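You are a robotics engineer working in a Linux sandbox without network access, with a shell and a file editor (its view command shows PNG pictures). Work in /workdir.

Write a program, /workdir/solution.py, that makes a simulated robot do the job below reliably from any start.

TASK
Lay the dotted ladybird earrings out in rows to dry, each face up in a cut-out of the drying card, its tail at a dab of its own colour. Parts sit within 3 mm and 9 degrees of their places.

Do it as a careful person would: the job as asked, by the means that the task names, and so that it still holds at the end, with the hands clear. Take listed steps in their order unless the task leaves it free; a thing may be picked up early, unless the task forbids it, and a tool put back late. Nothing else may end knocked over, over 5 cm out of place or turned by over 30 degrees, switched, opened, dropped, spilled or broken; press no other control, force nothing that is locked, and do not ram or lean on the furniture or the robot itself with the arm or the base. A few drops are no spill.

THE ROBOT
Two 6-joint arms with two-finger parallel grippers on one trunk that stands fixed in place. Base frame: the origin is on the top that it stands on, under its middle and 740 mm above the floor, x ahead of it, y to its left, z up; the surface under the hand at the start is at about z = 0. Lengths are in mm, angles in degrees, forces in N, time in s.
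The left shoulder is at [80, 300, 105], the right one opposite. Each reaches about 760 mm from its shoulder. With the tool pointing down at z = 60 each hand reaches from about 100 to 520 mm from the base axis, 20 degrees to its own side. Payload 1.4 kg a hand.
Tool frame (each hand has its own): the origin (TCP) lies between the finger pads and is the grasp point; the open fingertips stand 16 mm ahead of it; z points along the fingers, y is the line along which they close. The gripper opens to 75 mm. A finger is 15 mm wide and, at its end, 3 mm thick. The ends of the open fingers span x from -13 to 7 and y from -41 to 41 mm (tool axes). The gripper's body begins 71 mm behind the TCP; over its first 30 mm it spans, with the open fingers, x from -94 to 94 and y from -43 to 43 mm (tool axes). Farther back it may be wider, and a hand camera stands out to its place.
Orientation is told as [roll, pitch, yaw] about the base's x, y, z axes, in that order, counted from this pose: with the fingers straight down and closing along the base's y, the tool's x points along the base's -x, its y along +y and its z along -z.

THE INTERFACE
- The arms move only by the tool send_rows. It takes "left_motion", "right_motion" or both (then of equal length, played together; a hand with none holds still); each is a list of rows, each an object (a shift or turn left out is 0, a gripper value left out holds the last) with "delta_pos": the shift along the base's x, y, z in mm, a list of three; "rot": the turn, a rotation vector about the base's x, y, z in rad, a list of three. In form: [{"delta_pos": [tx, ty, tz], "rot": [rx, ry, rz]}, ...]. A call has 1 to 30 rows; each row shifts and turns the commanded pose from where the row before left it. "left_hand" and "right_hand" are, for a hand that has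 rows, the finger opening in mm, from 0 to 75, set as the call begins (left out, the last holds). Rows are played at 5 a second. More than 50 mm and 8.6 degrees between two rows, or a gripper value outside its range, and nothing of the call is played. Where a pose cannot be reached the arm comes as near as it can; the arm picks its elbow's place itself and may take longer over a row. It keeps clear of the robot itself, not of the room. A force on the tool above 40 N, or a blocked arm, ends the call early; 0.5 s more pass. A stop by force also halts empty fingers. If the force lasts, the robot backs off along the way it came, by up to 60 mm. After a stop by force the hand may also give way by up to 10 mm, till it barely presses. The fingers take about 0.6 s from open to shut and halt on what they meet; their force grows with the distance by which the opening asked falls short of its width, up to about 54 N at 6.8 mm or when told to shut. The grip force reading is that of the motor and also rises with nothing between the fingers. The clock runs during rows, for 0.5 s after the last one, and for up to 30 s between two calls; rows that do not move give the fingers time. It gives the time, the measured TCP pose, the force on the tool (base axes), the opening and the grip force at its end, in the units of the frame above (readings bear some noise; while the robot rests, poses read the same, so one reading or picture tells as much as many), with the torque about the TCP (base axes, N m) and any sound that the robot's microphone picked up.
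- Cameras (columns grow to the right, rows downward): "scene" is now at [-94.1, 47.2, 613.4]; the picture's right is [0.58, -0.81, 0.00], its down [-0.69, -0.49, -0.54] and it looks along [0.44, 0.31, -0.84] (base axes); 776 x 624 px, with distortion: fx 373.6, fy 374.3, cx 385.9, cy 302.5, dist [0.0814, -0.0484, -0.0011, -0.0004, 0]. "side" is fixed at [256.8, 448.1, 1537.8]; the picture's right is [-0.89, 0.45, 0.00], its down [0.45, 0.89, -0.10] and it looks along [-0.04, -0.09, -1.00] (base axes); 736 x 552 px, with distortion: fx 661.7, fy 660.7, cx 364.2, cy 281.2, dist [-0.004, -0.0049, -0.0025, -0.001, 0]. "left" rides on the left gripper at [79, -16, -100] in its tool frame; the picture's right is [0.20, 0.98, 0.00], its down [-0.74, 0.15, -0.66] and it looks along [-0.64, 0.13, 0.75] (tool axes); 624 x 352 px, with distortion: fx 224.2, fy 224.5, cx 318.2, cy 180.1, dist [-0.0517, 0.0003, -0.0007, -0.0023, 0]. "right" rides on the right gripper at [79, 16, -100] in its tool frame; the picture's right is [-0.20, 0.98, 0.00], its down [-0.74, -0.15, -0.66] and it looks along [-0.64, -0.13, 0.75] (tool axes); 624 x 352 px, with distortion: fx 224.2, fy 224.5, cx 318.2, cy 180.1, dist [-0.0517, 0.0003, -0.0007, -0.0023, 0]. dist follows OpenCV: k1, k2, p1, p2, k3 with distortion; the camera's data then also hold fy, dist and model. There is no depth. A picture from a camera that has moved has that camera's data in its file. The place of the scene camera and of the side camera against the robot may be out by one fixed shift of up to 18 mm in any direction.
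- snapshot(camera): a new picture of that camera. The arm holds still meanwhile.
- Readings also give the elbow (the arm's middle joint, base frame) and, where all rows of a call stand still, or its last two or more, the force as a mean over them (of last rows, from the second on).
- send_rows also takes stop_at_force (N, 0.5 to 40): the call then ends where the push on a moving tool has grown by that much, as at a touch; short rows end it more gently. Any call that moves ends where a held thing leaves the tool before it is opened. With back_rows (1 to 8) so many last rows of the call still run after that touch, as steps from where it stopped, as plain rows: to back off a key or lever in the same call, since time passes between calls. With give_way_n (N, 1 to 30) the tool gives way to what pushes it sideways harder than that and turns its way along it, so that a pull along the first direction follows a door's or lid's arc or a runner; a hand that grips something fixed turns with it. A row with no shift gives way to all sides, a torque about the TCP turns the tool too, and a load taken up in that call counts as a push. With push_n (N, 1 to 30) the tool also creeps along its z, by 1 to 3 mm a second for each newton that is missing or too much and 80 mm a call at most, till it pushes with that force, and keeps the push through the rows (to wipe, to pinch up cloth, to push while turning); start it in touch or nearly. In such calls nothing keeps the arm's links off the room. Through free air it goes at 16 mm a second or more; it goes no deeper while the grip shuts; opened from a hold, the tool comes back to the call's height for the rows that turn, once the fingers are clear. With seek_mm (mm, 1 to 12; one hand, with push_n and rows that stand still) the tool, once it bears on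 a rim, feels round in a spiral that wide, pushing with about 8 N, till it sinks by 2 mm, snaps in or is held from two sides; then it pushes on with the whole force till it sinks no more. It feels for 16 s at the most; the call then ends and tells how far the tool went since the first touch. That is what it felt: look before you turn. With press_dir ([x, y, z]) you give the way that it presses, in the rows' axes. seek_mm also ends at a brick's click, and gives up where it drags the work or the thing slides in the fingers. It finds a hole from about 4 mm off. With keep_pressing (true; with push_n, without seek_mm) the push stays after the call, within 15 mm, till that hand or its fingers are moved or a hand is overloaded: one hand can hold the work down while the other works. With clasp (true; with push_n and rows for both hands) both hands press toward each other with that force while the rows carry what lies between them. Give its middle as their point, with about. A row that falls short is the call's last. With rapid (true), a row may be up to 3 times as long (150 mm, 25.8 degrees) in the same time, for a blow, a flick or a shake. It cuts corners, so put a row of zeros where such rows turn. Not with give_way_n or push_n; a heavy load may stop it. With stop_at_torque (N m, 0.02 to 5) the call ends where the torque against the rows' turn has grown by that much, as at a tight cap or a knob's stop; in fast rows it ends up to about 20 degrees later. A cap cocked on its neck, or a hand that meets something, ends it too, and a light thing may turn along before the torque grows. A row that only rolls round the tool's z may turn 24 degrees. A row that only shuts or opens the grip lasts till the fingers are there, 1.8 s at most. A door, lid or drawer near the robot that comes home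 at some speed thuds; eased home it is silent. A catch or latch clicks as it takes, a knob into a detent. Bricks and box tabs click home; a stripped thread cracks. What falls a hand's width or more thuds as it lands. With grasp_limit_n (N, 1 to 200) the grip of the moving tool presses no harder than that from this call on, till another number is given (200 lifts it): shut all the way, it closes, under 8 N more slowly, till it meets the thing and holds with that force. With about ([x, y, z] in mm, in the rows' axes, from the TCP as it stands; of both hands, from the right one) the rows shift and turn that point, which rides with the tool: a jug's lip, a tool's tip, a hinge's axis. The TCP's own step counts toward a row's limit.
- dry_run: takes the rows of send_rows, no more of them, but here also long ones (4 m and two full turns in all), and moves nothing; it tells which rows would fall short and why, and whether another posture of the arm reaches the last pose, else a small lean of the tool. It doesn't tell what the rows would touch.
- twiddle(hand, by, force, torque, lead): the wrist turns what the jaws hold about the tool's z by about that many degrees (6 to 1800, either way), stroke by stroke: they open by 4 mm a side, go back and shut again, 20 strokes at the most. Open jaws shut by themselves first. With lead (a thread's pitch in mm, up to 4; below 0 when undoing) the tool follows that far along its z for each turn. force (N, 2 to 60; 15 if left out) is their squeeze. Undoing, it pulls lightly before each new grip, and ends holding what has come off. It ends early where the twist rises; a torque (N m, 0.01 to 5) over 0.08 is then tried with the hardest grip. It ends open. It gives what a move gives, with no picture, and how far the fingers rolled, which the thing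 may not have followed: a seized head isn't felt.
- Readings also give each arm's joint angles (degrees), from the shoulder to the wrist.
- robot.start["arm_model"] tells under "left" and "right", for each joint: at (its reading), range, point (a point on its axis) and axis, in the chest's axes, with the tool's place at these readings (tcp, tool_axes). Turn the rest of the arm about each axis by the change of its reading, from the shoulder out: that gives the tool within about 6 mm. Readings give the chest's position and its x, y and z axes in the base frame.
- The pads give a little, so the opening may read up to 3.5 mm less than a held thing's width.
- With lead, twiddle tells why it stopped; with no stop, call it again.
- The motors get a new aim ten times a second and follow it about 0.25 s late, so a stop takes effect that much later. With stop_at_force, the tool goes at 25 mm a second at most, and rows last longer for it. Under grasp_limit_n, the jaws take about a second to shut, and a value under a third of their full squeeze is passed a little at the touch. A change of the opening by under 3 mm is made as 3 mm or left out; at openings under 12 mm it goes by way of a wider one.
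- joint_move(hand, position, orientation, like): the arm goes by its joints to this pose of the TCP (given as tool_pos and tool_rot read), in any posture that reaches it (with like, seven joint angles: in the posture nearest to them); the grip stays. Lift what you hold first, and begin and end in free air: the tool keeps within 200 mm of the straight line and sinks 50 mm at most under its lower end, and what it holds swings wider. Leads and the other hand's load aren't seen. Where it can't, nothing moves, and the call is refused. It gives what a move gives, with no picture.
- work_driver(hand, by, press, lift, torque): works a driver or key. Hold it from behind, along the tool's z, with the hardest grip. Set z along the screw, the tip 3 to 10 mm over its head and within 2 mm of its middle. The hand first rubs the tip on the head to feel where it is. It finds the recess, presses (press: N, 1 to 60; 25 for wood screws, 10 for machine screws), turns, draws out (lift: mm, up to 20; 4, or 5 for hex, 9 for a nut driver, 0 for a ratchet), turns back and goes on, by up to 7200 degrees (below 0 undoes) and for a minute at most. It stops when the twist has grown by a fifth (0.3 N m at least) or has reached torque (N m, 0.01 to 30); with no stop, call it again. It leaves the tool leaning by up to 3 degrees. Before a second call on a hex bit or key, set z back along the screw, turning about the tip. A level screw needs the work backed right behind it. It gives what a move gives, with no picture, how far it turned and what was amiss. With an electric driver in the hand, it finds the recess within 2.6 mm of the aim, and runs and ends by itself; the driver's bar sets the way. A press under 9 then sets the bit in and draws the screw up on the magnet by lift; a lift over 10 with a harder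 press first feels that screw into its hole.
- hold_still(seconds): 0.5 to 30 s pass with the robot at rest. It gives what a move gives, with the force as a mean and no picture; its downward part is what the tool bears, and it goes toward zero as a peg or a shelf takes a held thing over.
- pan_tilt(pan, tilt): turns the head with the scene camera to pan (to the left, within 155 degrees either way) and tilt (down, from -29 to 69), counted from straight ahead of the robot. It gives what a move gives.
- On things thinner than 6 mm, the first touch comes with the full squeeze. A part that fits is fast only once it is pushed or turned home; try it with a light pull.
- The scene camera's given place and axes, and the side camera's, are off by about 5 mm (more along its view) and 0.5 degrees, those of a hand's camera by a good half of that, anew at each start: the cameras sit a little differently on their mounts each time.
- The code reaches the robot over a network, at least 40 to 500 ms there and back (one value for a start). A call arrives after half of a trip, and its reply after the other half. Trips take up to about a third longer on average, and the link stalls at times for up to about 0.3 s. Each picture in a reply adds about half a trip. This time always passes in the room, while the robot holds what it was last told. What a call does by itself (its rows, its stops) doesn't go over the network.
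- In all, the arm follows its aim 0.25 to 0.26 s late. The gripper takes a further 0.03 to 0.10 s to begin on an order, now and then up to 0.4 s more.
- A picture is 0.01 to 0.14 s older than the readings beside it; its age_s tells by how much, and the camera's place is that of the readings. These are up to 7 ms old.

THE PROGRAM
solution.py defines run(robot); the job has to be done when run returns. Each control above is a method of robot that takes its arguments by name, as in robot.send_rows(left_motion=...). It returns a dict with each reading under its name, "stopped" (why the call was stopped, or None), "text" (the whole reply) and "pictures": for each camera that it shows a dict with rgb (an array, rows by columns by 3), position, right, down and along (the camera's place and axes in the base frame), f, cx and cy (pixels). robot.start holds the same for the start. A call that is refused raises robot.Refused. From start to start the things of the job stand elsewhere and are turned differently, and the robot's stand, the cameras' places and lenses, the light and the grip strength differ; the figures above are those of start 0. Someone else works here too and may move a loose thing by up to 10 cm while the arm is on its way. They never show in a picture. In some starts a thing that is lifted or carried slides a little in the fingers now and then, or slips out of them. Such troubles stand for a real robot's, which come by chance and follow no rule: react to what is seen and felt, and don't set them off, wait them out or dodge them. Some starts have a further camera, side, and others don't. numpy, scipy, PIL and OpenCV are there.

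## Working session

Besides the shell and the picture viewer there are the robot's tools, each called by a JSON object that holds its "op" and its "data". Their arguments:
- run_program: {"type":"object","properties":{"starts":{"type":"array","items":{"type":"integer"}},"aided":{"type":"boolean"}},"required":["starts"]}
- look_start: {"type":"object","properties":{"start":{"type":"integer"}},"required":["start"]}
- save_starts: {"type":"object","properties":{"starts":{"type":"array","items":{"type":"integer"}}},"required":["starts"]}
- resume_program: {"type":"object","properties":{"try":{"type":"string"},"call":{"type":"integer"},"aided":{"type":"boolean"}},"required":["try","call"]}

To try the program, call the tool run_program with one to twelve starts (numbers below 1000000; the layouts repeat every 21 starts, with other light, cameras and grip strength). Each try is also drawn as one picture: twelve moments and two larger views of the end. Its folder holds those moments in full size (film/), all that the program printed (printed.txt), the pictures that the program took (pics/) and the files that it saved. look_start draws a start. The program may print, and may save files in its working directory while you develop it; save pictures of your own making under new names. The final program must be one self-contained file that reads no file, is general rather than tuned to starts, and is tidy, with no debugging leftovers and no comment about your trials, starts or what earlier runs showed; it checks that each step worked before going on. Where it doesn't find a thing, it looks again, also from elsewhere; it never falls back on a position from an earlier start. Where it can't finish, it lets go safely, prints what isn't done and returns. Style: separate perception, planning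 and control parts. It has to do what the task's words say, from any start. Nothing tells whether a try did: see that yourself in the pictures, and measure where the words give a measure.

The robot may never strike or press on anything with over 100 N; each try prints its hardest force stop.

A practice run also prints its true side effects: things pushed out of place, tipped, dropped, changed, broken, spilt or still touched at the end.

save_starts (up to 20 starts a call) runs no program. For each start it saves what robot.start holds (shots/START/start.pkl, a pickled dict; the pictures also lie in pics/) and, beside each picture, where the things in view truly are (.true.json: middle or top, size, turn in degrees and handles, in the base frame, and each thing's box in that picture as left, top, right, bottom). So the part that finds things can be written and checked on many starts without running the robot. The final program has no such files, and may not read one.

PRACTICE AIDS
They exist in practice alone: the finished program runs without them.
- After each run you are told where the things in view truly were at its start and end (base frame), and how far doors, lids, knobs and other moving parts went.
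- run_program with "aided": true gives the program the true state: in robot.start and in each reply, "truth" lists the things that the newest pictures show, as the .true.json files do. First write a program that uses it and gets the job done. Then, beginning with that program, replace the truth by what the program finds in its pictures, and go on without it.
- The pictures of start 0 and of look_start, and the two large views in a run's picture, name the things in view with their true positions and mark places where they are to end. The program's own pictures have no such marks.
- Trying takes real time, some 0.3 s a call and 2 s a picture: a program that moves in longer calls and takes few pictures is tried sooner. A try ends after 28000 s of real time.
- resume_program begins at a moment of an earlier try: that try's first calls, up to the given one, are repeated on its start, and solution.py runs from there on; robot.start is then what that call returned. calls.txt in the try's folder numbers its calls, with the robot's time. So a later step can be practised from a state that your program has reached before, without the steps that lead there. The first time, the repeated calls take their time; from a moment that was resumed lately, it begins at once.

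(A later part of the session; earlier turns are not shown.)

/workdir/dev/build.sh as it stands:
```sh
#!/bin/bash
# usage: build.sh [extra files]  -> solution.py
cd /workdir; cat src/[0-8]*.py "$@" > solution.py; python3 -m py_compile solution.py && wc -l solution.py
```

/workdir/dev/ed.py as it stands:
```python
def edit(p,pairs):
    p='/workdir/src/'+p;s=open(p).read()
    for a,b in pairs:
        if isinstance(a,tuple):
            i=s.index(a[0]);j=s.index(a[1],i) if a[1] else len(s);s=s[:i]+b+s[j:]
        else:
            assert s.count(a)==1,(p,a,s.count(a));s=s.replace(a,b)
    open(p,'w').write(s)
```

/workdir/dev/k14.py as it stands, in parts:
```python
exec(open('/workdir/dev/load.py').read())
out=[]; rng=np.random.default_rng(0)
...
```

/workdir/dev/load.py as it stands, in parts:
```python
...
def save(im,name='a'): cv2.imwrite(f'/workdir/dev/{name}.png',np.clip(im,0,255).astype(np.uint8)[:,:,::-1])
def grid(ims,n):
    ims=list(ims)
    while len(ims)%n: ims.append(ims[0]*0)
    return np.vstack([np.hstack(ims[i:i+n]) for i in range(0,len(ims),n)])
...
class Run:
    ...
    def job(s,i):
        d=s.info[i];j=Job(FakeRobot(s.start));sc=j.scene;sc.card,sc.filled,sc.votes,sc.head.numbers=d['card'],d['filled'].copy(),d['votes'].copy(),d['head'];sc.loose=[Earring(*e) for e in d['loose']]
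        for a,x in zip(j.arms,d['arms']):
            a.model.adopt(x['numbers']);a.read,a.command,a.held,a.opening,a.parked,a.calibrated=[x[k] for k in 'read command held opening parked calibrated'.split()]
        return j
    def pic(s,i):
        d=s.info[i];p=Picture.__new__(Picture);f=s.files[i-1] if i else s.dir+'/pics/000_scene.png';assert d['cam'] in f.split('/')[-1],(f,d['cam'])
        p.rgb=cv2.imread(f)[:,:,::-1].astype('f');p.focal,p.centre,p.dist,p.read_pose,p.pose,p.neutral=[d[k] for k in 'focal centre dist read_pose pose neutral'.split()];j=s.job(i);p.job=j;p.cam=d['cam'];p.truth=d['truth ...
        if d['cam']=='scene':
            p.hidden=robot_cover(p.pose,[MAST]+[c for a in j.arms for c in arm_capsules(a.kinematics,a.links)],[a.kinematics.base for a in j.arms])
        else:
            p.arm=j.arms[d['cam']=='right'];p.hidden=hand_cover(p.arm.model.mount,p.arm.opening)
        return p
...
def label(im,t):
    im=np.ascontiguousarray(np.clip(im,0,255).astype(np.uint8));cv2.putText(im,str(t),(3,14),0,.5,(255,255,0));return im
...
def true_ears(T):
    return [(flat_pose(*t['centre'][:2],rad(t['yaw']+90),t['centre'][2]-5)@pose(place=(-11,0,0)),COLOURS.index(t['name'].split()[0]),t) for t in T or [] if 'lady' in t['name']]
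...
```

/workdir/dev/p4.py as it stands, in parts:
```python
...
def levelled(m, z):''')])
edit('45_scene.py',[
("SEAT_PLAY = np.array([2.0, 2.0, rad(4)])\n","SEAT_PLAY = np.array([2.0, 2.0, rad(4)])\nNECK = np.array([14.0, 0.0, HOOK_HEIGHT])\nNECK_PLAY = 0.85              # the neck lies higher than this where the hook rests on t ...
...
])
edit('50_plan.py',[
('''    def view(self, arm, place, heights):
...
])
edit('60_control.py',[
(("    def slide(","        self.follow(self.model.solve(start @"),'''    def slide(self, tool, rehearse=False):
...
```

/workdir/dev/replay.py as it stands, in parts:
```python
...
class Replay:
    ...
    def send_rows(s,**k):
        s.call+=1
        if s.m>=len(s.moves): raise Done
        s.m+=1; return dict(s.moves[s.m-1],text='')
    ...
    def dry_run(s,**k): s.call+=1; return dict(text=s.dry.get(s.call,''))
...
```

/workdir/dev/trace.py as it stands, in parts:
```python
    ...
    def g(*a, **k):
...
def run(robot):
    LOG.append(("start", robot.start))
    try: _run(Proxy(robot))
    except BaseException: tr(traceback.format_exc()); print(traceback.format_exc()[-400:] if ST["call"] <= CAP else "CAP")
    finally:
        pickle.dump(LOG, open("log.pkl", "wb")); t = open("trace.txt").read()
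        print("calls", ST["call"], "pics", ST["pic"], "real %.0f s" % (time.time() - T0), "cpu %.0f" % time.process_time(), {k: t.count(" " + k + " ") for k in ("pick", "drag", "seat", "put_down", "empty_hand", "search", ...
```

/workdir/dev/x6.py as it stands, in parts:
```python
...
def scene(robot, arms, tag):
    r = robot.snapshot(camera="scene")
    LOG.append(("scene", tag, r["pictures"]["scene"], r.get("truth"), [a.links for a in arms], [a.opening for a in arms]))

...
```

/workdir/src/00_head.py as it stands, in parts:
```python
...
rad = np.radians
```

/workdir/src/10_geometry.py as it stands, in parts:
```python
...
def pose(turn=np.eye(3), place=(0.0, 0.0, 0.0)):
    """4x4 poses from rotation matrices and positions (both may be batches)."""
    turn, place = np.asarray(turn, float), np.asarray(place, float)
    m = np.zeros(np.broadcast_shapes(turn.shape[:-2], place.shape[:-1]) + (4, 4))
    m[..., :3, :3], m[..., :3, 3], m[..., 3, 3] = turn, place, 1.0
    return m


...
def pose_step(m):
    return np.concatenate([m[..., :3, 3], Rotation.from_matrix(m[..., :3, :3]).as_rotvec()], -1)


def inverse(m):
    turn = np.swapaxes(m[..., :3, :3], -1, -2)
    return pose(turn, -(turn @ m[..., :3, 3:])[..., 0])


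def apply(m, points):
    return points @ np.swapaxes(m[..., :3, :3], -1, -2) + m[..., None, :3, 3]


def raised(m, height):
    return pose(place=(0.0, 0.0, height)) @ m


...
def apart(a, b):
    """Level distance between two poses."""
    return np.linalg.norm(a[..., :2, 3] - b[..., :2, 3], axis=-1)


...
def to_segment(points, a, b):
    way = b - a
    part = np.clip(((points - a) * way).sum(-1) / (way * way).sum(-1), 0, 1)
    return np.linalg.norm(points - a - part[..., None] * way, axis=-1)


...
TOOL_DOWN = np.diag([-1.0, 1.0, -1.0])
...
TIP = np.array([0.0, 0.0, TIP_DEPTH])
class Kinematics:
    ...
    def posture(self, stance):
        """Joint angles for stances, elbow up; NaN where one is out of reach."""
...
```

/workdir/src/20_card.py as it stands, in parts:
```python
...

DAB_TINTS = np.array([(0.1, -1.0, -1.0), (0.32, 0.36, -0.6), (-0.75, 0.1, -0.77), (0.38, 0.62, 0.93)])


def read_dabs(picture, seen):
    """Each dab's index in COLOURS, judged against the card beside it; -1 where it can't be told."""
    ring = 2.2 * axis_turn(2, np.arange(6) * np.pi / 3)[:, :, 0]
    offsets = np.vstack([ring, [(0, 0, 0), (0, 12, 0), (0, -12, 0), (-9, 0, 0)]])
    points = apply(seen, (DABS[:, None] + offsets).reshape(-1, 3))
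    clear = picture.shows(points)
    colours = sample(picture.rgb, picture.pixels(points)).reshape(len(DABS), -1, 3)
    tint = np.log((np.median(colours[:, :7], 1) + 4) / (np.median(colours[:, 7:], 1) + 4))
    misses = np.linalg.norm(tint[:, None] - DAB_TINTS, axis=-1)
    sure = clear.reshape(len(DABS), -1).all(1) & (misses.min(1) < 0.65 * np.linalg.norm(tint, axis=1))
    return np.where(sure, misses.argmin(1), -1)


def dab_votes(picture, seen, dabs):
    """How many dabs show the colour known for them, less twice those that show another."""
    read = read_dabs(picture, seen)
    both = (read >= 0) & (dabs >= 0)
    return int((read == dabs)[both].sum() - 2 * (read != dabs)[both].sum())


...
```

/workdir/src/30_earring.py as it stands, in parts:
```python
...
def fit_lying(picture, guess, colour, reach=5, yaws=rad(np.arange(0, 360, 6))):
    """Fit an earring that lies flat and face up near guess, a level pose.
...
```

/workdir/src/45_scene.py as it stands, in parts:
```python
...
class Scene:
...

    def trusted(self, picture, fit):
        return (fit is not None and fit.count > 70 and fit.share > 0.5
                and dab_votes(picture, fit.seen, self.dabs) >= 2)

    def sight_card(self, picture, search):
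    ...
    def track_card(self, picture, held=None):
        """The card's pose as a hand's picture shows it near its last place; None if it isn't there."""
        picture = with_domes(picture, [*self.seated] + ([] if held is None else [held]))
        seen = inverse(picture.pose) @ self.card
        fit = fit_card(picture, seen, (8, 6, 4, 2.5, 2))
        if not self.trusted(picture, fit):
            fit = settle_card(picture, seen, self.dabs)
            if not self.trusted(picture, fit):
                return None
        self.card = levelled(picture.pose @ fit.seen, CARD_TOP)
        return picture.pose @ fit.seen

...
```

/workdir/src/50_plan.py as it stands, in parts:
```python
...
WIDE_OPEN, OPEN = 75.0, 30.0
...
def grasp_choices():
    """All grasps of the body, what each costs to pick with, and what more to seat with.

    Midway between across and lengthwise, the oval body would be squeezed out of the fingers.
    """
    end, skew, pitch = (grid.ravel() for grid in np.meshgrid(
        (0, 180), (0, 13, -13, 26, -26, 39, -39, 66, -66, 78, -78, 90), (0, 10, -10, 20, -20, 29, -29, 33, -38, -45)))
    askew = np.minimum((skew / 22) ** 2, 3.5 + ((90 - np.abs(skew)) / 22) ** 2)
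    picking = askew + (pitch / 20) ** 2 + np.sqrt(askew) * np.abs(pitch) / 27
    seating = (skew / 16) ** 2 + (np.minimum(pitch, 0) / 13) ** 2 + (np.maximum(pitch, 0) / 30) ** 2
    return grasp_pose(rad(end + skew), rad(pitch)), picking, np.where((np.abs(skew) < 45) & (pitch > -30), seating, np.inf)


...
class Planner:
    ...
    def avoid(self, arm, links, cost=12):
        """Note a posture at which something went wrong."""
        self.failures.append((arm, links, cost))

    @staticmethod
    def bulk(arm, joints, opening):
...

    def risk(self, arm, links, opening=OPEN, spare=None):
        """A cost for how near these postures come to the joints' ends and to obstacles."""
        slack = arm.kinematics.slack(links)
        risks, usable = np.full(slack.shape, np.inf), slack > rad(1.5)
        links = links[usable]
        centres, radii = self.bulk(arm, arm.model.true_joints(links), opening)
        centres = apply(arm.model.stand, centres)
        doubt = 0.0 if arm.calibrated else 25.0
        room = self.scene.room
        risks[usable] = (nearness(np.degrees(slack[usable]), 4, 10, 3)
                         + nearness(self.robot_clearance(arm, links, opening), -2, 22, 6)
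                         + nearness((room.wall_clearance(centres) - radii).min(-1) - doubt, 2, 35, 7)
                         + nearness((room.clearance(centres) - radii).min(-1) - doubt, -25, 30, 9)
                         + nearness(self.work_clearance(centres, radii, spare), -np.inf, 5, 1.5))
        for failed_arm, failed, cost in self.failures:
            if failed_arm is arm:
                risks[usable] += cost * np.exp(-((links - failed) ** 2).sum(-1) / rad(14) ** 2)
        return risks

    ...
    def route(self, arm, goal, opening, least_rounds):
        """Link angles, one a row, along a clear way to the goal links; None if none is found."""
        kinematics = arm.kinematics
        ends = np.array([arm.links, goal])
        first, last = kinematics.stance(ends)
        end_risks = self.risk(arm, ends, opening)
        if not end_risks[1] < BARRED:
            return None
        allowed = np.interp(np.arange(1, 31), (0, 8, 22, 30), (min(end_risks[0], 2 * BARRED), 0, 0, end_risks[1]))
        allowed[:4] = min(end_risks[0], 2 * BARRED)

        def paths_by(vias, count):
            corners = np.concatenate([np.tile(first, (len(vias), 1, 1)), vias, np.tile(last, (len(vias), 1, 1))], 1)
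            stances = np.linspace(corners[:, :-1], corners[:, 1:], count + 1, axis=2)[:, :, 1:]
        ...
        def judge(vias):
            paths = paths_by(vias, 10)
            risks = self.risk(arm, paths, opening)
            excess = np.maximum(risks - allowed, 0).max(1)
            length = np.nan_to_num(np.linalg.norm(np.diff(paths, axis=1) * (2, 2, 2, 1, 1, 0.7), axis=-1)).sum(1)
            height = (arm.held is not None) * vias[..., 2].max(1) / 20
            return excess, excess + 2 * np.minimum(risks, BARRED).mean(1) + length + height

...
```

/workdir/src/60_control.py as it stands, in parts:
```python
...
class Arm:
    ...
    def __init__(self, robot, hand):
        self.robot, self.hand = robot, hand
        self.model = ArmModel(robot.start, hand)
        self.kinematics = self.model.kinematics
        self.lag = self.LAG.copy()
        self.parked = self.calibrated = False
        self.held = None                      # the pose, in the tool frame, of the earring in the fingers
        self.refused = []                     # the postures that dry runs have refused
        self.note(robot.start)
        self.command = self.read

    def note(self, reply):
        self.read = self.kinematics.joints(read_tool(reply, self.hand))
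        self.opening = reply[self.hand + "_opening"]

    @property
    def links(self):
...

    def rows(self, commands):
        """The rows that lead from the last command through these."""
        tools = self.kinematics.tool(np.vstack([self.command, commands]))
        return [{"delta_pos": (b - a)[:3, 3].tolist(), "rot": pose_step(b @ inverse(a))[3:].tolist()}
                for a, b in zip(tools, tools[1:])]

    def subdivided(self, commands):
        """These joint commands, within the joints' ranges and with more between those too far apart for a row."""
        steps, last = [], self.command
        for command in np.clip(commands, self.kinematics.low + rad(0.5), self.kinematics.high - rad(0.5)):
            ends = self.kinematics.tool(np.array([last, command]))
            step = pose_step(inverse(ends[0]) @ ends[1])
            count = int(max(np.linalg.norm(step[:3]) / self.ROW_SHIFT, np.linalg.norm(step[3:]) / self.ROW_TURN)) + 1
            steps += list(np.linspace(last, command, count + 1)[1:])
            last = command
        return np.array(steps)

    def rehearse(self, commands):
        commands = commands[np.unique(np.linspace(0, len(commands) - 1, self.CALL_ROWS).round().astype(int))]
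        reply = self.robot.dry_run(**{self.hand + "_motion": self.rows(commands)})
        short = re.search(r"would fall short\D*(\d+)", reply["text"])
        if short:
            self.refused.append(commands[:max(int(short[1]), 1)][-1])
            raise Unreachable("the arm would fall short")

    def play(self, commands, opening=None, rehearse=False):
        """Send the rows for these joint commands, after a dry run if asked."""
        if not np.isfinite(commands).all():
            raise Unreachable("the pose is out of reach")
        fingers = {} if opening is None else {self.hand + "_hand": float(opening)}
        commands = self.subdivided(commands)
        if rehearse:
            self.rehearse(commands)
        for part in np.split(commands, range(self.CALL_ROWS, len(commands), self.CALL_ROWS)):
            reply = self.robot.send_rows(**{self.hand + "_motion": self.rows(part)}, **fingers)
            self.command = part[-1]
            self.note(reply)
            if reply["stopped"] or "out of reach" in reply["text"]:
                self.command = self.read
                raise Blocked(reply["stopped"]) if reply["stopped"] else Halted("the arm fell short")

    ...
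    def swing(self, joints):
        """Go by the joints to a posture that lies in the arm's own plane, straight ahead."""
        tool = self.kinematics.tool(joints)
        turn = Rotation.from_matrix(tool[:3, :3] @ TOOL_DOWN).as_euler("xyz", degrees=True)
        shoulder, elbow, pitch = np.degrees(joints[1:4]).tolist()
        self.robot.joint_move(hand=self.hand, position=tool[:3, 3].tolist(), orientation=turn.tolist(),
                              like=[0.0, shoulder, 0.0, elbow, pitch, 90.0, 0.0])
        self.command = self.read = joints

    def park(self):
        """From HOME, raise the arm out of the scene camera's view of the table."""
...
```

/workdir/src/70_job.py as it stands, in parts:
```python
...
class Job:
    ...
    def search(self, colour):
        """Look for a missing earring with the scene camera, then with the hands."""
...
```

```bash
cd /workdir; cp -r src dev/old/src_v8; cat > dev/p5.py <<'EOF'
import sys; sys.path.insert(0,'/workdir/dev')
from ed import edit
edit('50_plan.py',[
('''        """Note a posture at which something went wrong."""
        self.failures.append((arm, links, cost))
''','''        """Note a posture at which something went wrong."""
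        if np.isfinite(links).all():
            self.failures.append((arm, links, cost))
'''),
('''    def risk(self, arm, links, opening=OPEN, spare=None):
        """A cost for how near these postures come to the joints' ends and to obstacles."""
''','''    def mistrust(self, arm, links):
        """A cost for how like these postures are to those at which something went wrong."""
        return sum(cost * np.exp(-((links - failed) ** 2).sum(-1) / rad(14) ** 2)
                   for failed_arm, failed, cost in self.failures if failed_arm is arm)

    def risk(self, arm, links, opening=OPEN, spare=None, most_mistrust=np.inf):
        """A cost for how near these postures come to the joints' ends, to obstacles and to past failures."""
'''),
('''-np.inf, 5, 1.5))
        for failed_arm, failed, cost in self.failures:
            if failed_arm is arm:
                risks[usable] += cost * np.exp(-((links - failed) ** 2).sum(-1) / rad(14) ** 2)
''','''-np.inf, 5, 1.5)
                         + np.minimum(self.mistrust(arm, links), most_mistrust))
'''),
("end_risks = self.risk(arm, ends, opening)","end_risks = self.risk(arm, ends, opening, most_mistrust=18)"),
("risks = self.risk(arm, paths, opening)","risks = self.risk(arm, paths, opening, most_mistrust=18)"),
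])
edit('60_control.py',[
('''        self.note(robot.start)
        self.command = self.read

''','''        self.note(robot.start)
        self.start_from(self.read)

    def start_from(self, joints):
        """Take it that the robot counts the next rows from this posture."""
        self.command, self.sent = joints, self.kinematics.tool(joints)

'''),
(('''    def rows(self, commands):''','''    def subdivided'''),
'''    def rows(self, commands):
        """The rows that lead on through these commands, and the tool pose at which they end.

        The robot rounds each row, so they are rounded here and each makes up for the one before.
        """
        rows, sent = [], self.sent
        for tool in self.kinematics.tool(commands):
            shift, turn = (tool - sent)[:3, 3].round(1), pose_step(tool @ inverse(sent))[3:].round(4)
            sent = pose(Rotation.from_rotvec(turn).as_matrix() @ sent[:3, :3], sent[:3, 3] + shift)
            rows.append({"delta_pos": shift.tolist(), "rot": turn.tolist()})
        return {self.hand + "_motion": rows}, sent

'''),
('''self.robot.dry_run(**{self.hand + "_motion": self.rows(commands)})''','''self.robot.dry_run(**self.rows(commands)[0])'''),
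('''            reply = self.robot.send_rows(**{self.hand + "_motion": self.rows(part)}, **fingers)
            self.command = part[-1]
''','''            motion, sent = self.rows(part)
            reply = self.robot.send_rows(**motion, **fingers)
            self.command, self.sent = part[-1], sent
'''),
('''                self.command = self.read
                raise Blocked''','''                self.start_from(self.read)
                raise Blocked'''),
('''        self.command = self.read = joints
''','''        self.read = joints
        self.start_from(joints)
'''),
])
EOF
python3 dev/p5.py; cat dev/k14.py; cat dev/load.py dev/replay.py; ls /tmp/tints.npy
```

```text
exec(open('/workdir/dev/load.py').read())
out=[]; rng=np.random.default_rng(0)
ring = 2.2 * axis_turn(2, np.arange(6) * np.pi / 3)[:, :, 0]
offsets = np.vstack([ring, [(0, 0, 0), (0, 12, 0), (0, -12, 0), (-9, 0, 0)]])
for d in sorted(glob.glob('/workdir/runs/02[123]_*')):
    try: R=Run(d.split('/')[-1])
    except Exception as e: continue
    ids=[k for k in R.info if k>3]; ids=list(rng.choice(ids,min(40,len(ids)),replace=False))+[1,2,3]
    for i in ids:
        try: p=R.pic(int(i))
        except Exception as e: continue
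        sc=R.job(max(int(i),5)).scene if i<4 else p.job.scene
        if sc.card is None: continue
        held=None if p.cam=='scene' or p.arm.held is None else p.arm.tool@p.arm.held
        q=with_domes(p,[*sc.seated]+([] if held is None else [held])); f=fit_card(q,inverse(p.pose)@sc.card,(8,6,4,2.5,2))
        if f is None or f.share<0.7 or f.count<120: continue
        for shift in ((0,0,0),(0,18,0),(-39,0,0),(0,330,0)):
            points = apply(f.seen, (DABS[:, None] +shift+ offsets).reshape(-1, 3)); clear=q.shows(points).reshape(16,-1).all(1)
            colours = sample(q.rgb, q.pixels(points)).reshape(len(DABS), -1, 3)
            tint = np.log((np.median(colours[:, :7], 1) + 4) / (np.median(colours[:, 7:], 1) + 4))
            out+=[(*tint[k],(0,0,1,1,2,2,3,3,2,2,3,3,0,0,1,1)[k] if not any(shift) else -1,p.cam=='scene') for k in np.flatnonzero(clear)]
        assert (sc.dabs==(0,0,1,1,2,2,3,3,2,2,3,3,0,0,1,1)).all() or print(d,i,sc.dabs) is None
np.save('/tmp/tints.npy',np.array(out))
import glob,pickle,json,sys,time
for f in sorted(glob.glob('/workdir/src/[0-8]*.py')): exec(compile(open(f).read(),f,'exec'))
np.set_printoptions(suppress=True,linewidth=190,precision=2)
deg=np.degrees
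def start_of(s): return pickle.load(open(f'/workdir/shots/{s}/start.pkl','rb'))
def truth_of(s):
    th={}
    for f in glob.glob(f'/workdir/shots/{s}/pics/*.true.json'):
        for t in json.load(open(f))['things']: th[(t['name'],tuple(t['centre']))]=t
    return list(th.values())
def save(im,name='a'): cv2.imwrite(f'/workdir/dev/{name}.png',np.clip(im,0,255).astype(np.uint8)[:,:,::-1])
def grid(ims,n):
    ims=list(ims)
    while len(ims)%n: ims.append(ims[0]*0)
    return np.vstack([np.hstack(ims[i:i+n]) for i in range(0,len(ims),n)])
def draw_fit(p,seen,size=200,txt='',mm=32):
    c=apply(seen,np.array([[9,0,3.]]));at=p.pixels(c)[0];r=mm*p.focal[0]/c[0,2];k=size/(2*r)
    M=np.array([[k,0,size/2-k*at[0]],[0,k,size/2-k*at[1]]]);im=np.ascontiguousarray(np.clip(cv2.warpAffine(p.rgb,M,(size,size),flags=cv2.INTER_CUBIC),0,255).astype(np.uint8))
    for P,col in((np.array([(x,s*y,8.5) for x,y,_,_ in MARKS[:3] for s in(-1,1)]),(0,255,255)),(HOOK,(0,80,255)),(np.array([[8.4,0,7.]]),(255,0,255))):
        for u in p.pixels(apply(seen,P))*k+M[:,2]:cv2.circle(im,tuple(int(v) for v in u*16),16,col,-1,cv2.LINE_AA,4)
    for i,t in enumerate(txt.split('\n')):cv2.putText(im,t,(2,11+12*i),0,.38,(255,255,0))
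    return im
def log_of(run): return pickle.load(open(glob.glob(f'/workdir/runs/{run}/log.pkl')[0] if glob.glob(f'/workdir/runs/{run}/log.pkl') else glob.glob(f'/workdir/runs/{run}*/log.pkl')[0],'rb'))
def pic_of(l):
    p=Picture.__new__(Picture);p.rgb=l[3].astype('f');p.focal,p.centre,p.dist,p.read_pose,p.pose=l[4:9];p.tool,p.mount,p.opening,p.tag=l[9],l[10],l[11],l[2];return p
class FakeRobot:
    def __init__(s,st): s.start=st
class Run:
    def __init__(s,name):
        s.dir=(glob.glob(f'/workdir/runs/{name}') or sorted(glob.glob(f'/workdir/runs/{name}*')))[0];s.log=pickle.load(open(s.dir+'/log.pkl','rb'));s.start=s.log[0][1]
        s.files=sorted((f for f in glob.glob(s.dir+'/pics/*.png') if not f.split('/')[-1].startswith('000_')),key=lambda f:int(f.split('/')[-1].split('_')[0]))
        s.info={l[1]:l[2] for l in s.log if l[0]=='pic'};s.trace=open(s.dir+'/trace.txt').read().split('\n')
    def job(s,i):
        d=s.info[i];j=Job(FakeRobot(s.start));sc=j.scene;sc.card,sc.filled,sc.votes,sc.head.numbers=d['card'],d['filled'].copy(),d['votes'].copy(),d['head'];sc.loose=[Earring(*e) for e in d['loose']]
        for a,x in zip(j.arms,d['arms']):
            a.model.adopt(x['numbers']);a.read,a.command,a.held,a.opening,a.parked,a.calibrated=[x[k] for k in 'read command held opening parked calibrated'.split()]
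        return j
    def pic(s,i):
        d=s.info[i];p=Picture.__new__(Picture);f=s.files[i-1] if i else s.dir+'/pics/000_scene.png';assert d['cam'] in f.split('/')[-1],(f,d['cam'])
        p.rgb=cv2.imread(f)[:,:,::-1].astype('f');p.focal,p.centre,p.dist,p.read_pose,p.pose,p.neutral=[d[k] for k in 'focal centre dist read_pose pose neutral'.split()];j=s.job(i);p.job=j;p.cam=d['cam'];p.truth=d['truth'];p.i=i
        if d['cam']=='scene':
            p.hidden=robot_cover(p.pose,[MAST]+[c for a in j.arms for c in arm_capsules(a.kinematics,a.links)],[a.kinematics.base for a in j.arms])
        else:
            p.arm=j.arms[d['cam']=='right'];p.hidden=hand_cover(p.arm.model.mount,p.arm.opening)
        return p
    def at(s,word): return [(int(l[6:].split()[0]),l) for l in s.trace if word in l and l[5:6]=='p']
def label(im,t):
    im=np.ascontiguousarray(np.clip(im,0,255).astype(np.uint8));cv2.putText(im,str(t),(3,14),0,.5,(255,255,0));return im
def true_card(T):
    c=[t for t in T or [] if 'card' in t['name']];return flat_pose(*c[0]['centre'][:2],rad(c[0]['yaw']+90),CARD_TOP) if c else None
def true_ears(T):
    return [(flat_pose(*t['centre'][:2],rad(t['yaw']+90),t['centre'][2]-5)@pose(place=(-11,0,0)),COLOURS.index(t['name'].split()[0]),t) for t in T or [] if 'lady' in t['name']]
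def set_pic(o):
    p=Picture.__new__(Picture);p.rgb=o['rgb'].astype('f');p.focal,p.centre,p.dist=o['lens'];p.pose,p.read_pose,p.neutral=o['pose'],o['read_pose'],o['neutral'];p.hidden=hand_cover(o['mount'],o['opening']);return p
def load_sets(pat='*'): return [o for f in sorted(glob.glob(f'/workdir/dev/sets/{pat}.pkl')) for o in pickle.load(open(f,'rb'))]
def with_room(R,i):
    """job at picture i, with the room from the last survey before it"""
    job=R.job(i);S=[k for k in R.info if 0<k<=i and R.info[k]['cam']=='scene'][-3:];L=job.scene.loose;job.scene.loose=[]
    job.scene.survey([R.pic(k) for k in S],[]);job.scene.loose=L;return job
exec(open('/workdir/dev/load.py').read())
class Done(BaseException): pass
class Replay:
    class Refused(Exception): pass
    def __init__(s,R):
        s.R,s.start=R,R.start; s.moves=[l[2] for l in R.log if l[0]=='move']; s.m=0; s.p=0; s.call=0
        s.dry={int(l[:4]):l.split('REPLY dry_run ')[1] for l in R.trace if 'REPLY dry_run' in l}
    def send_rows(s,**k):
        s.call+=1
        if s.m>=len(s.moves): raise Done
        s.m+=1; return dict(s.moves[s.m-1],text='')
    def snapshot(s,camera):
        s.call+=1
        if s.p>=len(s.R.files): raise Done
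        f=s.R.files[s.p]; s.p+=1; assert camera in f.split('/')[-1],(camera,f)
        d=json.load(open(f[:-4]+'.json')); d['rgb']=cv2.imread(f)[:,:,::-1]; return dict(pictures={camera:d})
    def dry_run(s,**k): s.call+=1; return dict(text=s.dry.get(s.call,''))
    def pan_tilt(s,**k): s.call+=1; return {}
    joint_move=pan_tilt
def own_code(R):
    exec(compile(open(R.dir+'/solution.py').read().split('# ---- development only')[0],'sol','exec'),globals())
/tmp/tints.npy
```

```bash
cd /workdir; cat > dev/k16.py <<'EOF'
exec(open('/workdir/dev/load.py').read())
D=np.load('/tmp/tints.npy'); T,c,sc=D[:,:3],D[:,3].astype(int),D[:,4]>0
def rep(name,r):
    print(name,'| dabs: right',[round((r[c==k]==k).mean(),2) for k in range(4)],'wrong',[int(((r[c==k]!=k)&(r[c==k]>=0)).sum()) for k in range(4)],'of',(c>=0).sum(),'| scene right %.3f wrong %d'%((r==c)[sc&(c>=0)].mean(),((r!=c)&(r>=0))[sc&(c>=0)].sum()),'| false',[int((r[c<0]==k).sum()) for k in range(4)],'of',(c<0).sum())
m=np.linalg.norm(T[:,None]-DAB_TINTS,axis=-1); rep('old',np.where(m.min(1)<0.65*np.linalg.norm(T,axis=1),m.argmin(1),-1))
A=np.array([(0.15,-1.6,-1.5),(0.33,0.37,-2.8),(-1.05,0.12,-1.1),(0.48,0.72,1.1)])
for B in (np.array([(0.25,-0.45,-0.2),(0.33,0.4,-0.1),(-0.5,0.27,-0.05),(0.2,0.42,0.72)]),np.array([(0.22,-0.55,-0.35),(0.33,0.4,-0.2),(-0.55,0.2,-0.25),(0.25,0.5,0.8)])):
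    m=to_segment(T[:,None],A,B)
    for k in (0.3,0.4,0.5,0.6):
        rep('seg %.1f'%k,np.where(m.min(1)<k*np.linalg.norm(T,axis=1),m.argmin(1),-1))
EOF
python3 dev/k16.py
```

```text
old | dabs: right [np.float64(0.87), np.float64(0.67), np.float64(0.91), np.float64(0.99)] wrong [3, 11, 5, 0] of 9351 | scene right 0.951 wrong 0 | false [60, 0, 32, 18] of 20436
seg 0.3 | dabs: right [np.float64(0.93), np.float64(0.9), np.float64(0.93), np.float64(1.0)] wrong [2, 1, 5, 0] of 9351 | scene right 0.947 wrong 0 | false [0, 0, 11, 4] of 20436
seg 0.4 | dabs: right [np.float64(0.95), np.float64(0.93), np.float64(0.96), np.float64(1.0)] wrong [3, 11, 9, 0] of 9351 | scene right 0.985 wrong 0 | false [0, 0, 19, 16] of 20436
seg 0.5 | dabs: right [np.float64(0.95), np.float64(0.96), np.float64(0.97), np.float64(1.0)] wrong [5, 23, 12, 0] of 9351 | scene right 0.996 wrong 0 | false [0, 0, 22, 31] of 20436
seg 0.6 | dabs: right [np.float64(0.96), np.float64(0.97), np.float64(0.97), np.float64(1.0)] wrong [6, 34, 18, 0] of 9351 | scene right 1.000 wrong 0 | false [15, 2, 27, 44] of 20436
seg 0.3 | dabs: right [np.float64(0.91), np.float64(0.88), np.float64(0.94), np.float64(0.99)] wrong [2, 1, 5, 0] of 9351 | scene right 0.961 wrong 0 | false [0, 0, 13, 4] of 20436
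seg 0.4 | dabs: right [np.float64(0.93), np.float64(0.91), np.float64(0.95), np.float64(0.99)] wrong [3, 4, 5, 0] of 9351 | scene right 0.985 wrong 0 | false [0, 0, 21, 11] of 20436
seg 0.5 | dabs: right [np.float64(0.94), np.float64(0.94), np.float64(0.96), np.float64(1.0)] wrong [3, 14, 7, 0] of 9351 | scene right 0.994 wrong 0 | false [0, 0, 24, 25] of 20436
seg 0.6 | dabs: right [np.float64(0.94), np.float64(0.95), np.float64(0.96), np.float64(1.0)] wrong [5, 24, 12, 0] of 9351 | scene right 1.000 wrong 0 | false [15, 0, 27, 32] of 20436
```

```bash
cd /workdir; cat > dev/p6.py <<'EOF'
import sys; sys.path.insert(0,'/workdir/dev')
from ed import edit
edit('20_card.py',[
('''DAB_TINTS = np.array([(0.1, -1.0, -1.0), (0.32, 0.36, -0.6), (-0.75, 0.1, -0.77), (0.38, 0.62, 0.93)])
''','''# The log ratio of each dab's colour to the card's, at its deepest and when paled by glare.
DEEP_TINTS = np.array([(0.15, -1.6, -1.5), (0.33, 0.37, -2.8), (-1.05, 0.12, -1.1), (0.48, 0.72, 1.1)])
PALE_TINTS = np.array([(0.22, -0.55, -0.35), (0.33, 0.4, -0.2), (-0.55, 0.2, -0.25), (0.25, 0.5, 0.8)])
'''),
("np.linalg.norm(tint[:, None] - DAB_TINTS, axis=-1)","to_segment(tint[:, None], DEEP_TINTS, PALE_TINTS)"),
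("0.65 * np.linalg.norm(tint","0.5 * np.linalg.norm(tint"),
])
edit('45_scene.py',[
('''    def trusted(self, picture, fit):
        return (fit is not None and fit.count > 70 and fit.share > 0.5
                and dab_votes(picture, fit.seen, self.dabs) >= 2)
''','''    def trusted(self, picture, fit, expected=False):
        """Whether a fit of the card is good; the dabs have to confirm it, unless it is clear and as expected."""
        if fit is None or fit.count < 70 or fit.share < 0.5:
            return False
        clear = expected and fit.count > 120 and fit.share > 0.7
        return dab_votes(picture, fit.seen, self.dabs) >= (0 if clear else 2)
'''),
('''        if not self.trusted(picture, fit):
            fit = settle_card''','''        if not self.trusted(picture, fit, expected=True):
            fit = settle_card'''),
])
EOF
python3 dev/p6.py; grep -n -B6 -A8 "didn't close" runs/023_start30/trace.txt | cut -c1-220 | head -90;  grep -n -B6 -A8 "didn't close" runs/023_start37/trace.txt | cut -c1-220 | head -40
```

```text
49- 174 p 50   355s   inspect red(200 -50 0 0°) h0
50- 177 p 51   364s    find_earring -> True red(197 -51 0 -3°)c h0 0.2s
51- 177 p 51   364s   transfer -> T[left g(13,-10) cost 11.3 slot 13 spot False] 0.4s
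52- 180 p 52   371s   find_earring -> True red(197 -52 0 -4°)c h0 0.3s
53- 180 p 52   371s   pick left red(197 -52 0 -4°) h1 (0 0 17 -167°)
54- 183 p 52   377s    settle 1 [ 0.12  3.27 -1.13  0.21  0.06 -0.23] [ 0.86  0.22 -0.56 -0.57  0.27  0.23]
55: 188 p 53   385s    ! pick Setback("the fingers didn't close on the earring")
56- 188 p 53   385s   empty_hand left red(197 -52 0 -4°) h2
57- 190 p 53   391s   survey
58- 194 p 53   403s    look_round
59- 200 p 56   411s    card (219 294 10 -3°) dabs rryyggwwggwwrryy walls [897.5 762.5] loose 14 g442,-50 g180,610 g65,125 y342,308 w268,642 w290,488 r197,-51 y150,502 w220,50 y308,642 w342,168 g52,492 y18,422 r260,-68
60- 200 p 56   411s   inspect red(197 -51 0 -4°) h2
61- 205 p 57   428s    find_earring -> False red(197 -51 0 -4°) h2 0.4s
62- 208 p 58   433s    find_earring -> False red(197 -51 0 -4°) h2 0.2s
63- 208 p 58   433s    scan [197. -51.   0.] []
--
145- 478 p145   908s   inspect green(442 -50 0 0°) h0
146- 482 p146   921s    find_earring -> True green(438 -52 0 -12°)c h0 0.3s
147- 482 p146   921s   transfer -> T[left g(-0,-38) cost 12.4 slot None spot (160 80 0 -24°)] 0.4s
148- 486 p147   934s   find_earring -> True green(431 -51 0 -13°)c h0 0.2s
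149- 486 p147   934s   pick left green(431 -51 0 -13°) h1 (-6 0 16 180°)
150- 488 p147   939s    settle 0 [0.69 1.18 0.26 0.08 0.01 0.26] [0.69 1.18 0.26 0.08 0.01 0.26]
151: 493 p148   948s    ! pick Setback("the fingers didn't close on the earring")
152- 493 p148   948s   empty_hand left green(431 -51 0 -13°) h2
153- 495 p148   953s   survey
154- 499 p148   967s    look_round
155- 505 p151   975s    card (219 294 10 -3°) dabs rryyggwwggwwrryy walls [897.5 762.5] loose 6 g434,-51 w268,642 w290,488 w220,50 w342,168 g460,-52
156- 505 p151   975s   inspect green(434 -51 0 -13°) h2
157- 511 p152   997s    find_earring -> False green(434 -51 0 -13°) h2 0.4s
158- 514 p153  1002s    find_earring -> False green(434 -51 0 -13°) h2 0.2s
159- 514 p153  1002s    scan [434. -51.   0.] []
--
162- 517 p154  1006s   transfer -> T[left g(-0,-45) cost 16.5 slot None spot (160 80 0 -24°)] 0.5s
163- 521 p155  1018s   find_earring -> True green(446 -50 0 -15°)c h0 0.4s
164- 521 p155  1018s   transfer -> T[left g(13,-38) cost 15.4 slot None spot (160 80 0 -48°)] 0.6s
165- 525 p156  1028s   find_earring -> True green(448 -54 0 -20°)c h0 0.2s
166- 525 p156  1028s   pick left green(448 -54 0 -20°) h1 (-6 -1 16 -167°)
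167- 527 p156  1033s    settle 0 [-0.85  0.27  0.96  0.08  0.14 -0.27] [-0.85  0.27  0.96  0.08  0.14 -0.27]
168: 532 p157  1041s    ! pick Setback("the fingers didn't close on the earring")
169- 532 p157  1041s   empty_hand left green(448 -54 0 -20°) h2
170- 534 p157  1047s   survey
171- 539 p157  1064s    look_round
172- 545 p160  1072s    card (219 294 10 -3°) dabs rryyggwwggwwrryy walls [897.5 762.5] loose 11 w268,642 w290,488 w220,50 w342,168 g449,-56 w250,-648 w250,-725 g475,-62 r162,-685 r278,-685 y190,-642
173- 545 p160  1072s   inspect green(449 -56 0 -20°) h2
174- 551 p161  1095s    find_earring -> False green(449 -56 0 -20°) h2 0.4s
175- 554 p162  1099s    find_earring -> False green(449 -56 0 -20°) h2 0.2s
176- 554 p162  1099s    scan [449. -56.   0.] []
51- 173 p 51   264s    find_earring -> True yellow(166 165 0 65°)c h0 0.2s
52- 173 p 51   264s   transfer -> T[right g(-0,-10) cost 3.0 slot 15 spot False] 0.2s
53- 176 p 52   270s   find_earring -> True yellow(166 165 0 65°)c h0 0.2s
54- 176 p 52   270s   pick right yellow(166 165 0 65°) h1 (0 0 17 180°)
55- 180 p 52   276s    settle 2 [-2.33 -0.72 -2.49 -0.14  0.6  -0.15] [ 1.39  0.19  2.71  0.04 -0.18 -0.18]
56- 186 p 53   283s    settle 0 [-0.74 -0.34  2.25  0.05 -0.13  0.02] [-0.74 -0.34  2.25  0.05 -0.13  0.02]
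57: 190 p 54   287s    ! pick Setback("the fingers didn't close on the earring")
58- 190 p 54   287s   empty_hand right yellow(166 165 0 65°) h2
59- 192 p 54   292s   survey
60- 196 p 54   304s    look_round
61- 202 p 57   310s    card (302 -20 10 -1°) dabs rryyggwwggwwrryy walls [ inf 435.] loose 13 g338,258 g130,15 g378,-300 g100,-140 y358,318 y230,230 y432,180 w480,315 w365,168 y166,166 w458,-188 w515,-298 y140,230
62- 202 p 57   310s   inspect yellow(140 230 0 0°) h0
63- 202 p 57   310s    calibrate left
64- 234 p 67   361s     cal [0.84 0.7  0.61 0.42 0.5  0.37 0.51 0.97 0.46 0.5 ] [-0.21 -0.1   0.2  -1.04 -0.59 -0.02 -1.1  -0.06  0.04 -0.2  -0.37 -0.06  0.15 -0.6  -0.31  0.32 -0.01 -0.34  0.44 -0.11  0.06 -1.4   0.17  
65- 234 p 67   361s     survey
```

```bash
cd /workdir; cat > dev/k17.py <<'EOF'
exec(open('/workdir/dev/load.py').read())
ims=[]
for n,i in (('023_start30',53),('023_start30',148),('023_start30',157),('023_start37',54)):
    R=Run(n); p=R.pic(i); a=p.arm
    ims.append(label(p.rgb,f'{n} {i}'))
    e=[e for e in p.job.scene.loose if e.handled>=1]; e=min(e,key=lambda e:apart(e.place,a.tool))
    tip=apply(a.tool,TIP[None])[0]
    for dz in (0,):
        f=fit_lying(p,raised(e.place,tip[2]),e.colour,5,rad([-8,-4,0,4,8]))
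        print(n,i,'tip',tip,'fit',None if f is None else (pose_step(inverse(p.pose@f.seen)@a.tool@pose(TOOL_DOWN))*[1,1,1,57.3,57.3,57.3],f.score))
    c=R.info[i]['call']
    for l in R.log:
        if l[0]=='move' and c-4<=l[1]<=c+3: print('   ',l[1],{k[len(a.hand)+1:]:v for k,v in l[2].items() if k.startswith(a.hand) and k[len(a.hand)+1:] in('tool_pos','tool_rot','opening','finger_force','ft_force')})
    print([ (t['centre'],t['yaw']) for m,c,t in true_ears(p.truth) if apart(m,a.tool)<50])
save(grid(ims,2))
EOF
python3 dev/k17.py
```

```text
023_start30 53 tip [201.52 -49.82  -0.59] fit None
    183 {'tool_pos': [198.9, -45.7, 28.5], 'tool_rot': [-3.2, -6.6, 11.4], 'ft_force': [-0.8, -1.5, 0.7], 'opening': 30.4, 'finger_force': 0.0}
    184 {'tool_pos': [198.9, -44.5, 22.8], 'tool_rot': [-2.8, -6.7, 11.4], 'ft_force': [-1.4, 3.2, -0.7], 'opening': 30.4, 'finger_force': 0.4}
    185 {'tool_pos': [198.4, -45.0, 22.7], 'tool_rot': [-2.8, -6.8, 11.3], 'ft_force': [-0.6, -0.8, 3.0], 'opening': 30.4, 'finger_force': 0.5}
    186 {'tool_pos': [199.0, -44.6, 23.0], 'tool_rot': [-2.8, -6.7, 11.4], 'ft_force': [-1.5, 0.9, -0.9], 'opening': 30.4, 'finger_force': 0.4}
    188 {'tool_pos': [199.2, -44.6, 23.1], 'tool_rot': [-2.8, -6.7, 11.4], 'ft_force': [-0.9, -0.8, -0.9], 'opening': 0.0, 'finger_force': 41.4}
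    189 {'tool_pos': [199.3, -44.5, 23.1], 'tool_rot': [-2.8, -6.7, 11.4], 'ft_force': [-0.4, -1.2, -0.7], 'opening': 30.1, 'finger_force': 0.1}
    190 {'tool_pos': [203.1, -40.2, 58.8], 'tool_rot': [-2.6, -6.7, 11.4], 'ft_force': [2.2, -1.2, -0.1], 'opening': 30.1, 'finger_force': 0.0}
[]
023_start30 148 tip [436.41 -49.98  -0.42] fit None
    488 {'tool_pos': [431.4, -40.5, 30.3], 'tool_rot': [-4.9, -38.1, -9.5], 'ft_force': [1.2, -0.5, 0.7], 'opening': 30.1, 'finger_force': 0.0}
    489 {'tool_pos': [431.4, -40.1, 22.4], 'tool_rot': [-5.2, -38.1, -9.5], 'ft_force': [-3.7, 4.6, -1.3], 'opening': 30.1, 'finger_force': 0.1}
    490 {'tool_pos': [432.3, -40.5, 21.3], 'tool_rot': [-4.9, -38.4, -9.5], 'ft_force': [-1.2, 1.8, 0.2], 'opening': 30.1, 'finger_force': 0.3}
    491 {'tool_pos': [432.9, -39.7, 21.5], 'tool_rot': [-4.9, -38.4, -9.4], 'ft_force': [-4.1, 3.9, -1.4], 'opening': 30.1, 'finger_force': 0.0}
    493 {'tool_pos': [435.3, -41.7, 25.3], 'tool_rot': [-5.5, -39.0, -9.0], 'ft_force': [-2.5, 2.3, -1.2], 'opening': 0.0, 'finger_force': 42.6}
    494 {'tool_pos': [435.2, -41.9, 25.4], 'tool_rot': [-5.5, -39.0, -9.0], 'ft_force': [-2.0, 1.5, 0.2], 'opening': 30.1, 'finger_force': 0.0}
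    495 {'tool_pos': [435.5, -41.0, 58.6], 'tool_rot': [-5.5, -39.0, -9.0], 'ft_force': [1.0, -0.2, -1.0], 'opening': 30.1, 'finger_force': 0.1}
[([457.0, -41.0, 5.0], -102.0)]
023_start30 157 tip [451.74 -54.61  -0.22] fit None
    527 {'tool_pos': [447.4, -43.7, 31.0], 'tool_rot': [-4.9, -37.7, -3.7], 'ft_force': [0.0, -1.5, 0.1], 'opening': 30.1, 'finger_force': 0.0}
    528 {'tool_pos': [448.1, -44.4, 24.2], 'tool_rot': [-4.8, -37.9, -3.5], 'ft_force': [1.4, -1.5, 0.6], 'opening': 30.1, 'finger_force': 0.0}
    529 {'tool_pos': [448.5, -44.8, 20.9], 'tool_rot': [-5.2, -38.0, -3.2], 'ft_force': [-1.7, 0.9, 1.4], 'opening': 30.1, 'finger_force': 0.2}
    530 {'tool_pos': [448.4, -44.9, 21.2], 'tool_rot': [-5.2, -38.0, -3.3], 'ft_force': [-2.4, 2.6, -1.2], 'opening': 30.1, 'finger_force': 0.1}
    532 {'tool_pos': [449.5, -46.1, 24.1], 'tool_rot': [-5.6, -38.4, -3.0], 'ft_force': [0.9, -1.4, 0.7], 'opening': 0.0, 'finger_force': 44.6}
    533 {'tool_pos': [449.5, -46.1, 24.0], 'tool_rot': [-5.6, -38.4, -3.0], 'ft_force': [0.5, -0.6, 0.7], 'opening': 30.1, 'finger_force': 0.0}
    534 {'tool_pos': [448.7, -44.9, 57.0], 'tool_rot': [-5.2, -38.1, -3.3], 'ft_force': [1.9, -1.3, -0.8], 'opening': 30.1, 'finger_force': 0.0}
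[([474.0, -44.0, 5.0], -108.0)]
023_start37 54 tip [166.49 166.09  -0.02] fit None
    186 {'tool_pos': [148.9, 165.7, 35.2], 'tool_rot': [7.0, -12.3, 61.6], 'ft_force': [0.7, 2.0, 2.1], 'opening': 30.4, 'finger_force': 0.1}
    187 {'tool_pos': [147.9, 162.8, 28.1], 'tool_rot': [6.8, -11.7, 61.7], 'ft_force': [-2.9, -8.5, -1.8], 'opening': 30.4, 'finger_force': 0.0}
    188 {'tool_pos': [148.3, 162.9, 28.9], 'tool_rot': [6.8, -11.7, 61.6], 'ft_force': [1.2, 6.2, 2.7], 'opening': 30.4, 'finger_force': 0.0}
    190 {'tool_pos': [147.6, 163.3, 28.9], 'tool_rot': [7.0, -11.8, 61.6], 'ft_force': [2.3, 9.3, 2.6], 'opening': 0.0, 'finger_force': 35.9}
    191 {'tool_pos': [143.5, 165.8, 29.2], 'tool_rot': [7.3, -12.1, 61.7], 'ft_force': [-1.0, 2.0, -0.2], 'opening': 30.0, 'finger_force': 0.1}
    192 {'tool_pos': [142.9, 165.1, 65.8], 'tool_rot': [7.4, -12.1, 61.8], 'ft_force': [0.7, 3.6, 1.7], 'opening': 30.0, 'finger_force': 0.1}
[]
```

View /workdir/dev/a.png

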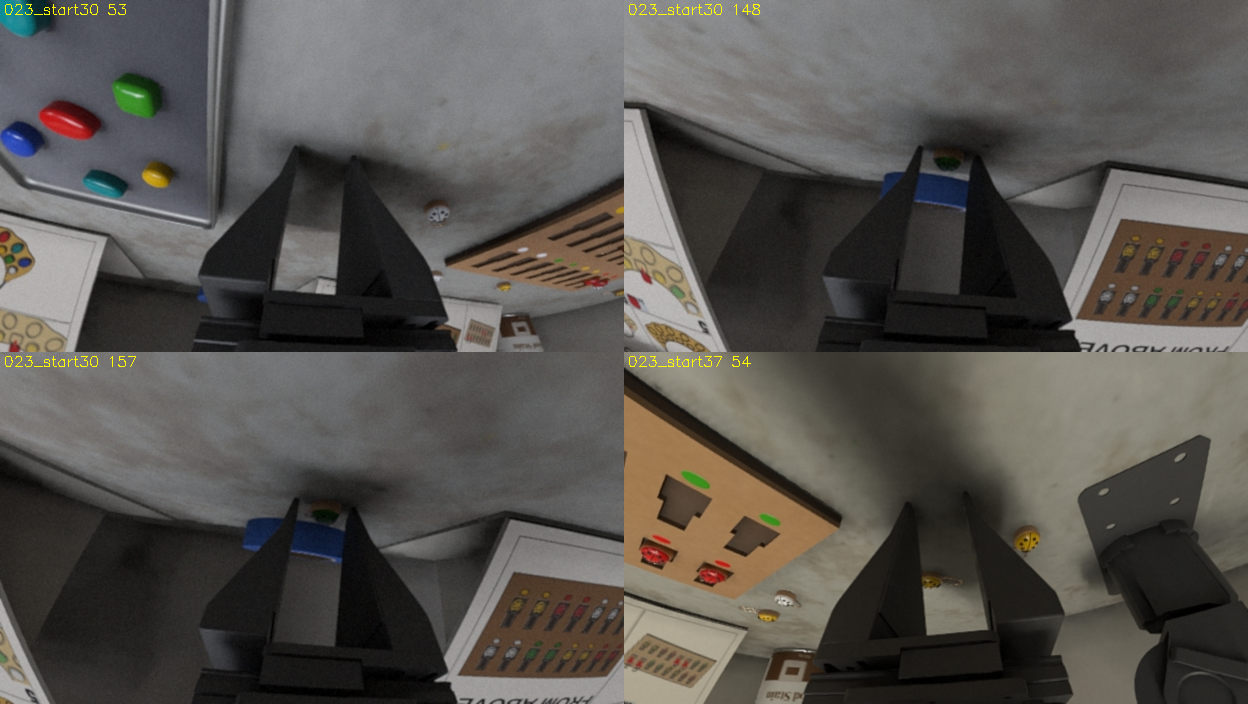

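```bash
cd /workdir; cat > dev/k18.py <<'EOF'
import glob,re,collections
S=collections.defaultdict(lambda:[0,0,[]])
for f in sorted(glob.glob('/workdir/runs/0[12][0-9]_*/trace.txt')):
    if int(f.split('/')[3][:3])<17: continue
    L=open(f).read().split('\n'); g=None
    for i,l in enumerate(L):
        m=re.search(r'T\[(\w+) g\((-?\d+),(-?\d+)\)',l)
        if m: g=(int(m[2]),int(m[3]))
        if re.search(r's +pick (left|right)',l) and g:
            bad=None
            for k in L[i+1:i+12]:
                if '! pick' in k: bad=k.split('pick ')[1][:45]
                if 'slid in' in k and not bad: bad='slid'
                if 'transfer' in k or 'inspect' in k or 'survey' in k: break
            sk=abs((g[0]+90)%180-90)
            for key in (('pitch',g[1]),('skew',sk)):
                S[key][0]+=1
                if bad: S[key][1]+=1; S[key][2].append((f.split('/')[3],l[5:10],g,bad))
for k in sorted(S):
    print(k,S[k][:2])
    if k[0]=='pitch':
        for x in S[k][2]: print('     ',x)
EOF
python3 dev/k18.py
```

```text
('pitch', -45) [10, 4]
      ('021_start14', 'p194 ', (0, -45), 'Setback("the fingers don\'t come to the earrin')
      ('021_start14', 'p201 ', (0, -45), 'Setback("the fingers don\'t come to the earrin')
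      ('021_start15', 'p 66 ', (78, -45), 'Setback("the fingers didn\'t close on the earr')
      ('021_start6', 'p246 ', (180, -45), 'Setback("the fingers don\'t come to the earrin')
('pitch', -38) [10, 3]
      ('021_start14', 'p187 ', (13, -38), 'Setback("the fingers don\'t come to the earrin')
      ('023_start30', 'p147 ', (0, -38), 'Setback("the fingers didn\'t close on the earr')
      ('023_start30', 'p156 ', (13, -38), 'Setback("the fingers didn\'t close on the earr')
('pitch', -29) [13, 0]
('pitch', -20) [41, 1]
      ('022_start12', 'p 40 ', (-26, -20), 'slid')
('pitch', -10) [91, 7]
      ('022_start12', 'p 35 ', (-13, -10), "Halted('the arm fell short')")
      ('022_start12', 'p 62 ', (0, -10), 'slid')
      ('022_start12', 'p 74 ', (0, -10), 'Setback("the fingers don\'t come to the earrin')
      ('022_start12', 'p 81 ', (-13, -10), 'Setback("the fingers didn\'t close on the earr')
      ('023_start30', 'p 52 ', (13, -10), 'Setback("the fingers didn\'t close on the earr')
      ('023_start33', 'p 36 ', (-13, -10), "Unreachable('the arm would fall short')")
      ('023_start37', 'p 52 ', (0, -10), 'Setback("the fingers didn\'t close on the earr')
('pitch', 0) [218, 5]
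      ('021_start0', 'p 67 ', (0, 0), 'Setback("the fingers don\'t come to the earrin')
      ('021_start10', 'p107 ', (0, 0), 'Setback("the fingers didn\'t close on the earr')
      ('021_start4', 'p 28 ', (154, 0), 'slid')
      ('023_start23', 'p103 ', (0, 0), 'slid')
      ('023_start23', 'p196 ', (0, 0), 'slid')
('pitch', 10) [93, 2]
      ('021_start7', 'p139 ', (26, 10), 'slid')
      ('022_start14', 'p 19 ', (-26, 10), 'slid')
('pitch', 20) [48, 1]
      ('021_start14', 'p 19 ', (0, 20), "Halted('the arm fell short')")
('pitch', 29) [28, 1]
      ('021_start3', 'p170 ', (-154, 29), 'Setback("the fingers don\'t come to the earrin')
('pitch', 33) [16, 0]
('skew', 0) [378, 12]
('skew', 13) [109, 6]
('skew', 26) [61, 5]
('skew', 39) [4, 0]
('skew', 66) [8, 0]
('skew', 78) [3, 1]
('skew', 90) [5, 0]
```

```bash
cd /workdir; cat > dev/p7.py <<'EOF'
import sys; sys.path.insert(0,'/workdir/dev')
from ed import edit
edit('50_plan.py',[
('''    picking = askew + (pitch / 20) ** 2 + np.sqrt(askew) * np.abs(pitch) / 27
''','''    picking = askew + (pitch / 20) ** 2 + np.sqrt(askew) * np.abs(pitch) / 27 + 0.7 * np.maximum(-30 - pitch, 0)
'''),
])
EOF
python3 dev/p7.py; dev/build.sh dev/trace.py; cat > dev/k19.py <<'EOF'
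exec(open('/workdir/dev/replay.py').read())
R=Run('023_start29'); r=Replay(R)
try: run(r)
except Done: print('done',r.call)
except AssertionError as e: print('diverged at',r.call,e)
EOF
timeout 500 python3 dev/k19.py
```

```text
2320 solution.py
diverged at 621 ('right', '/workdir/runs/023_start29/pics/679_scene.png')
```

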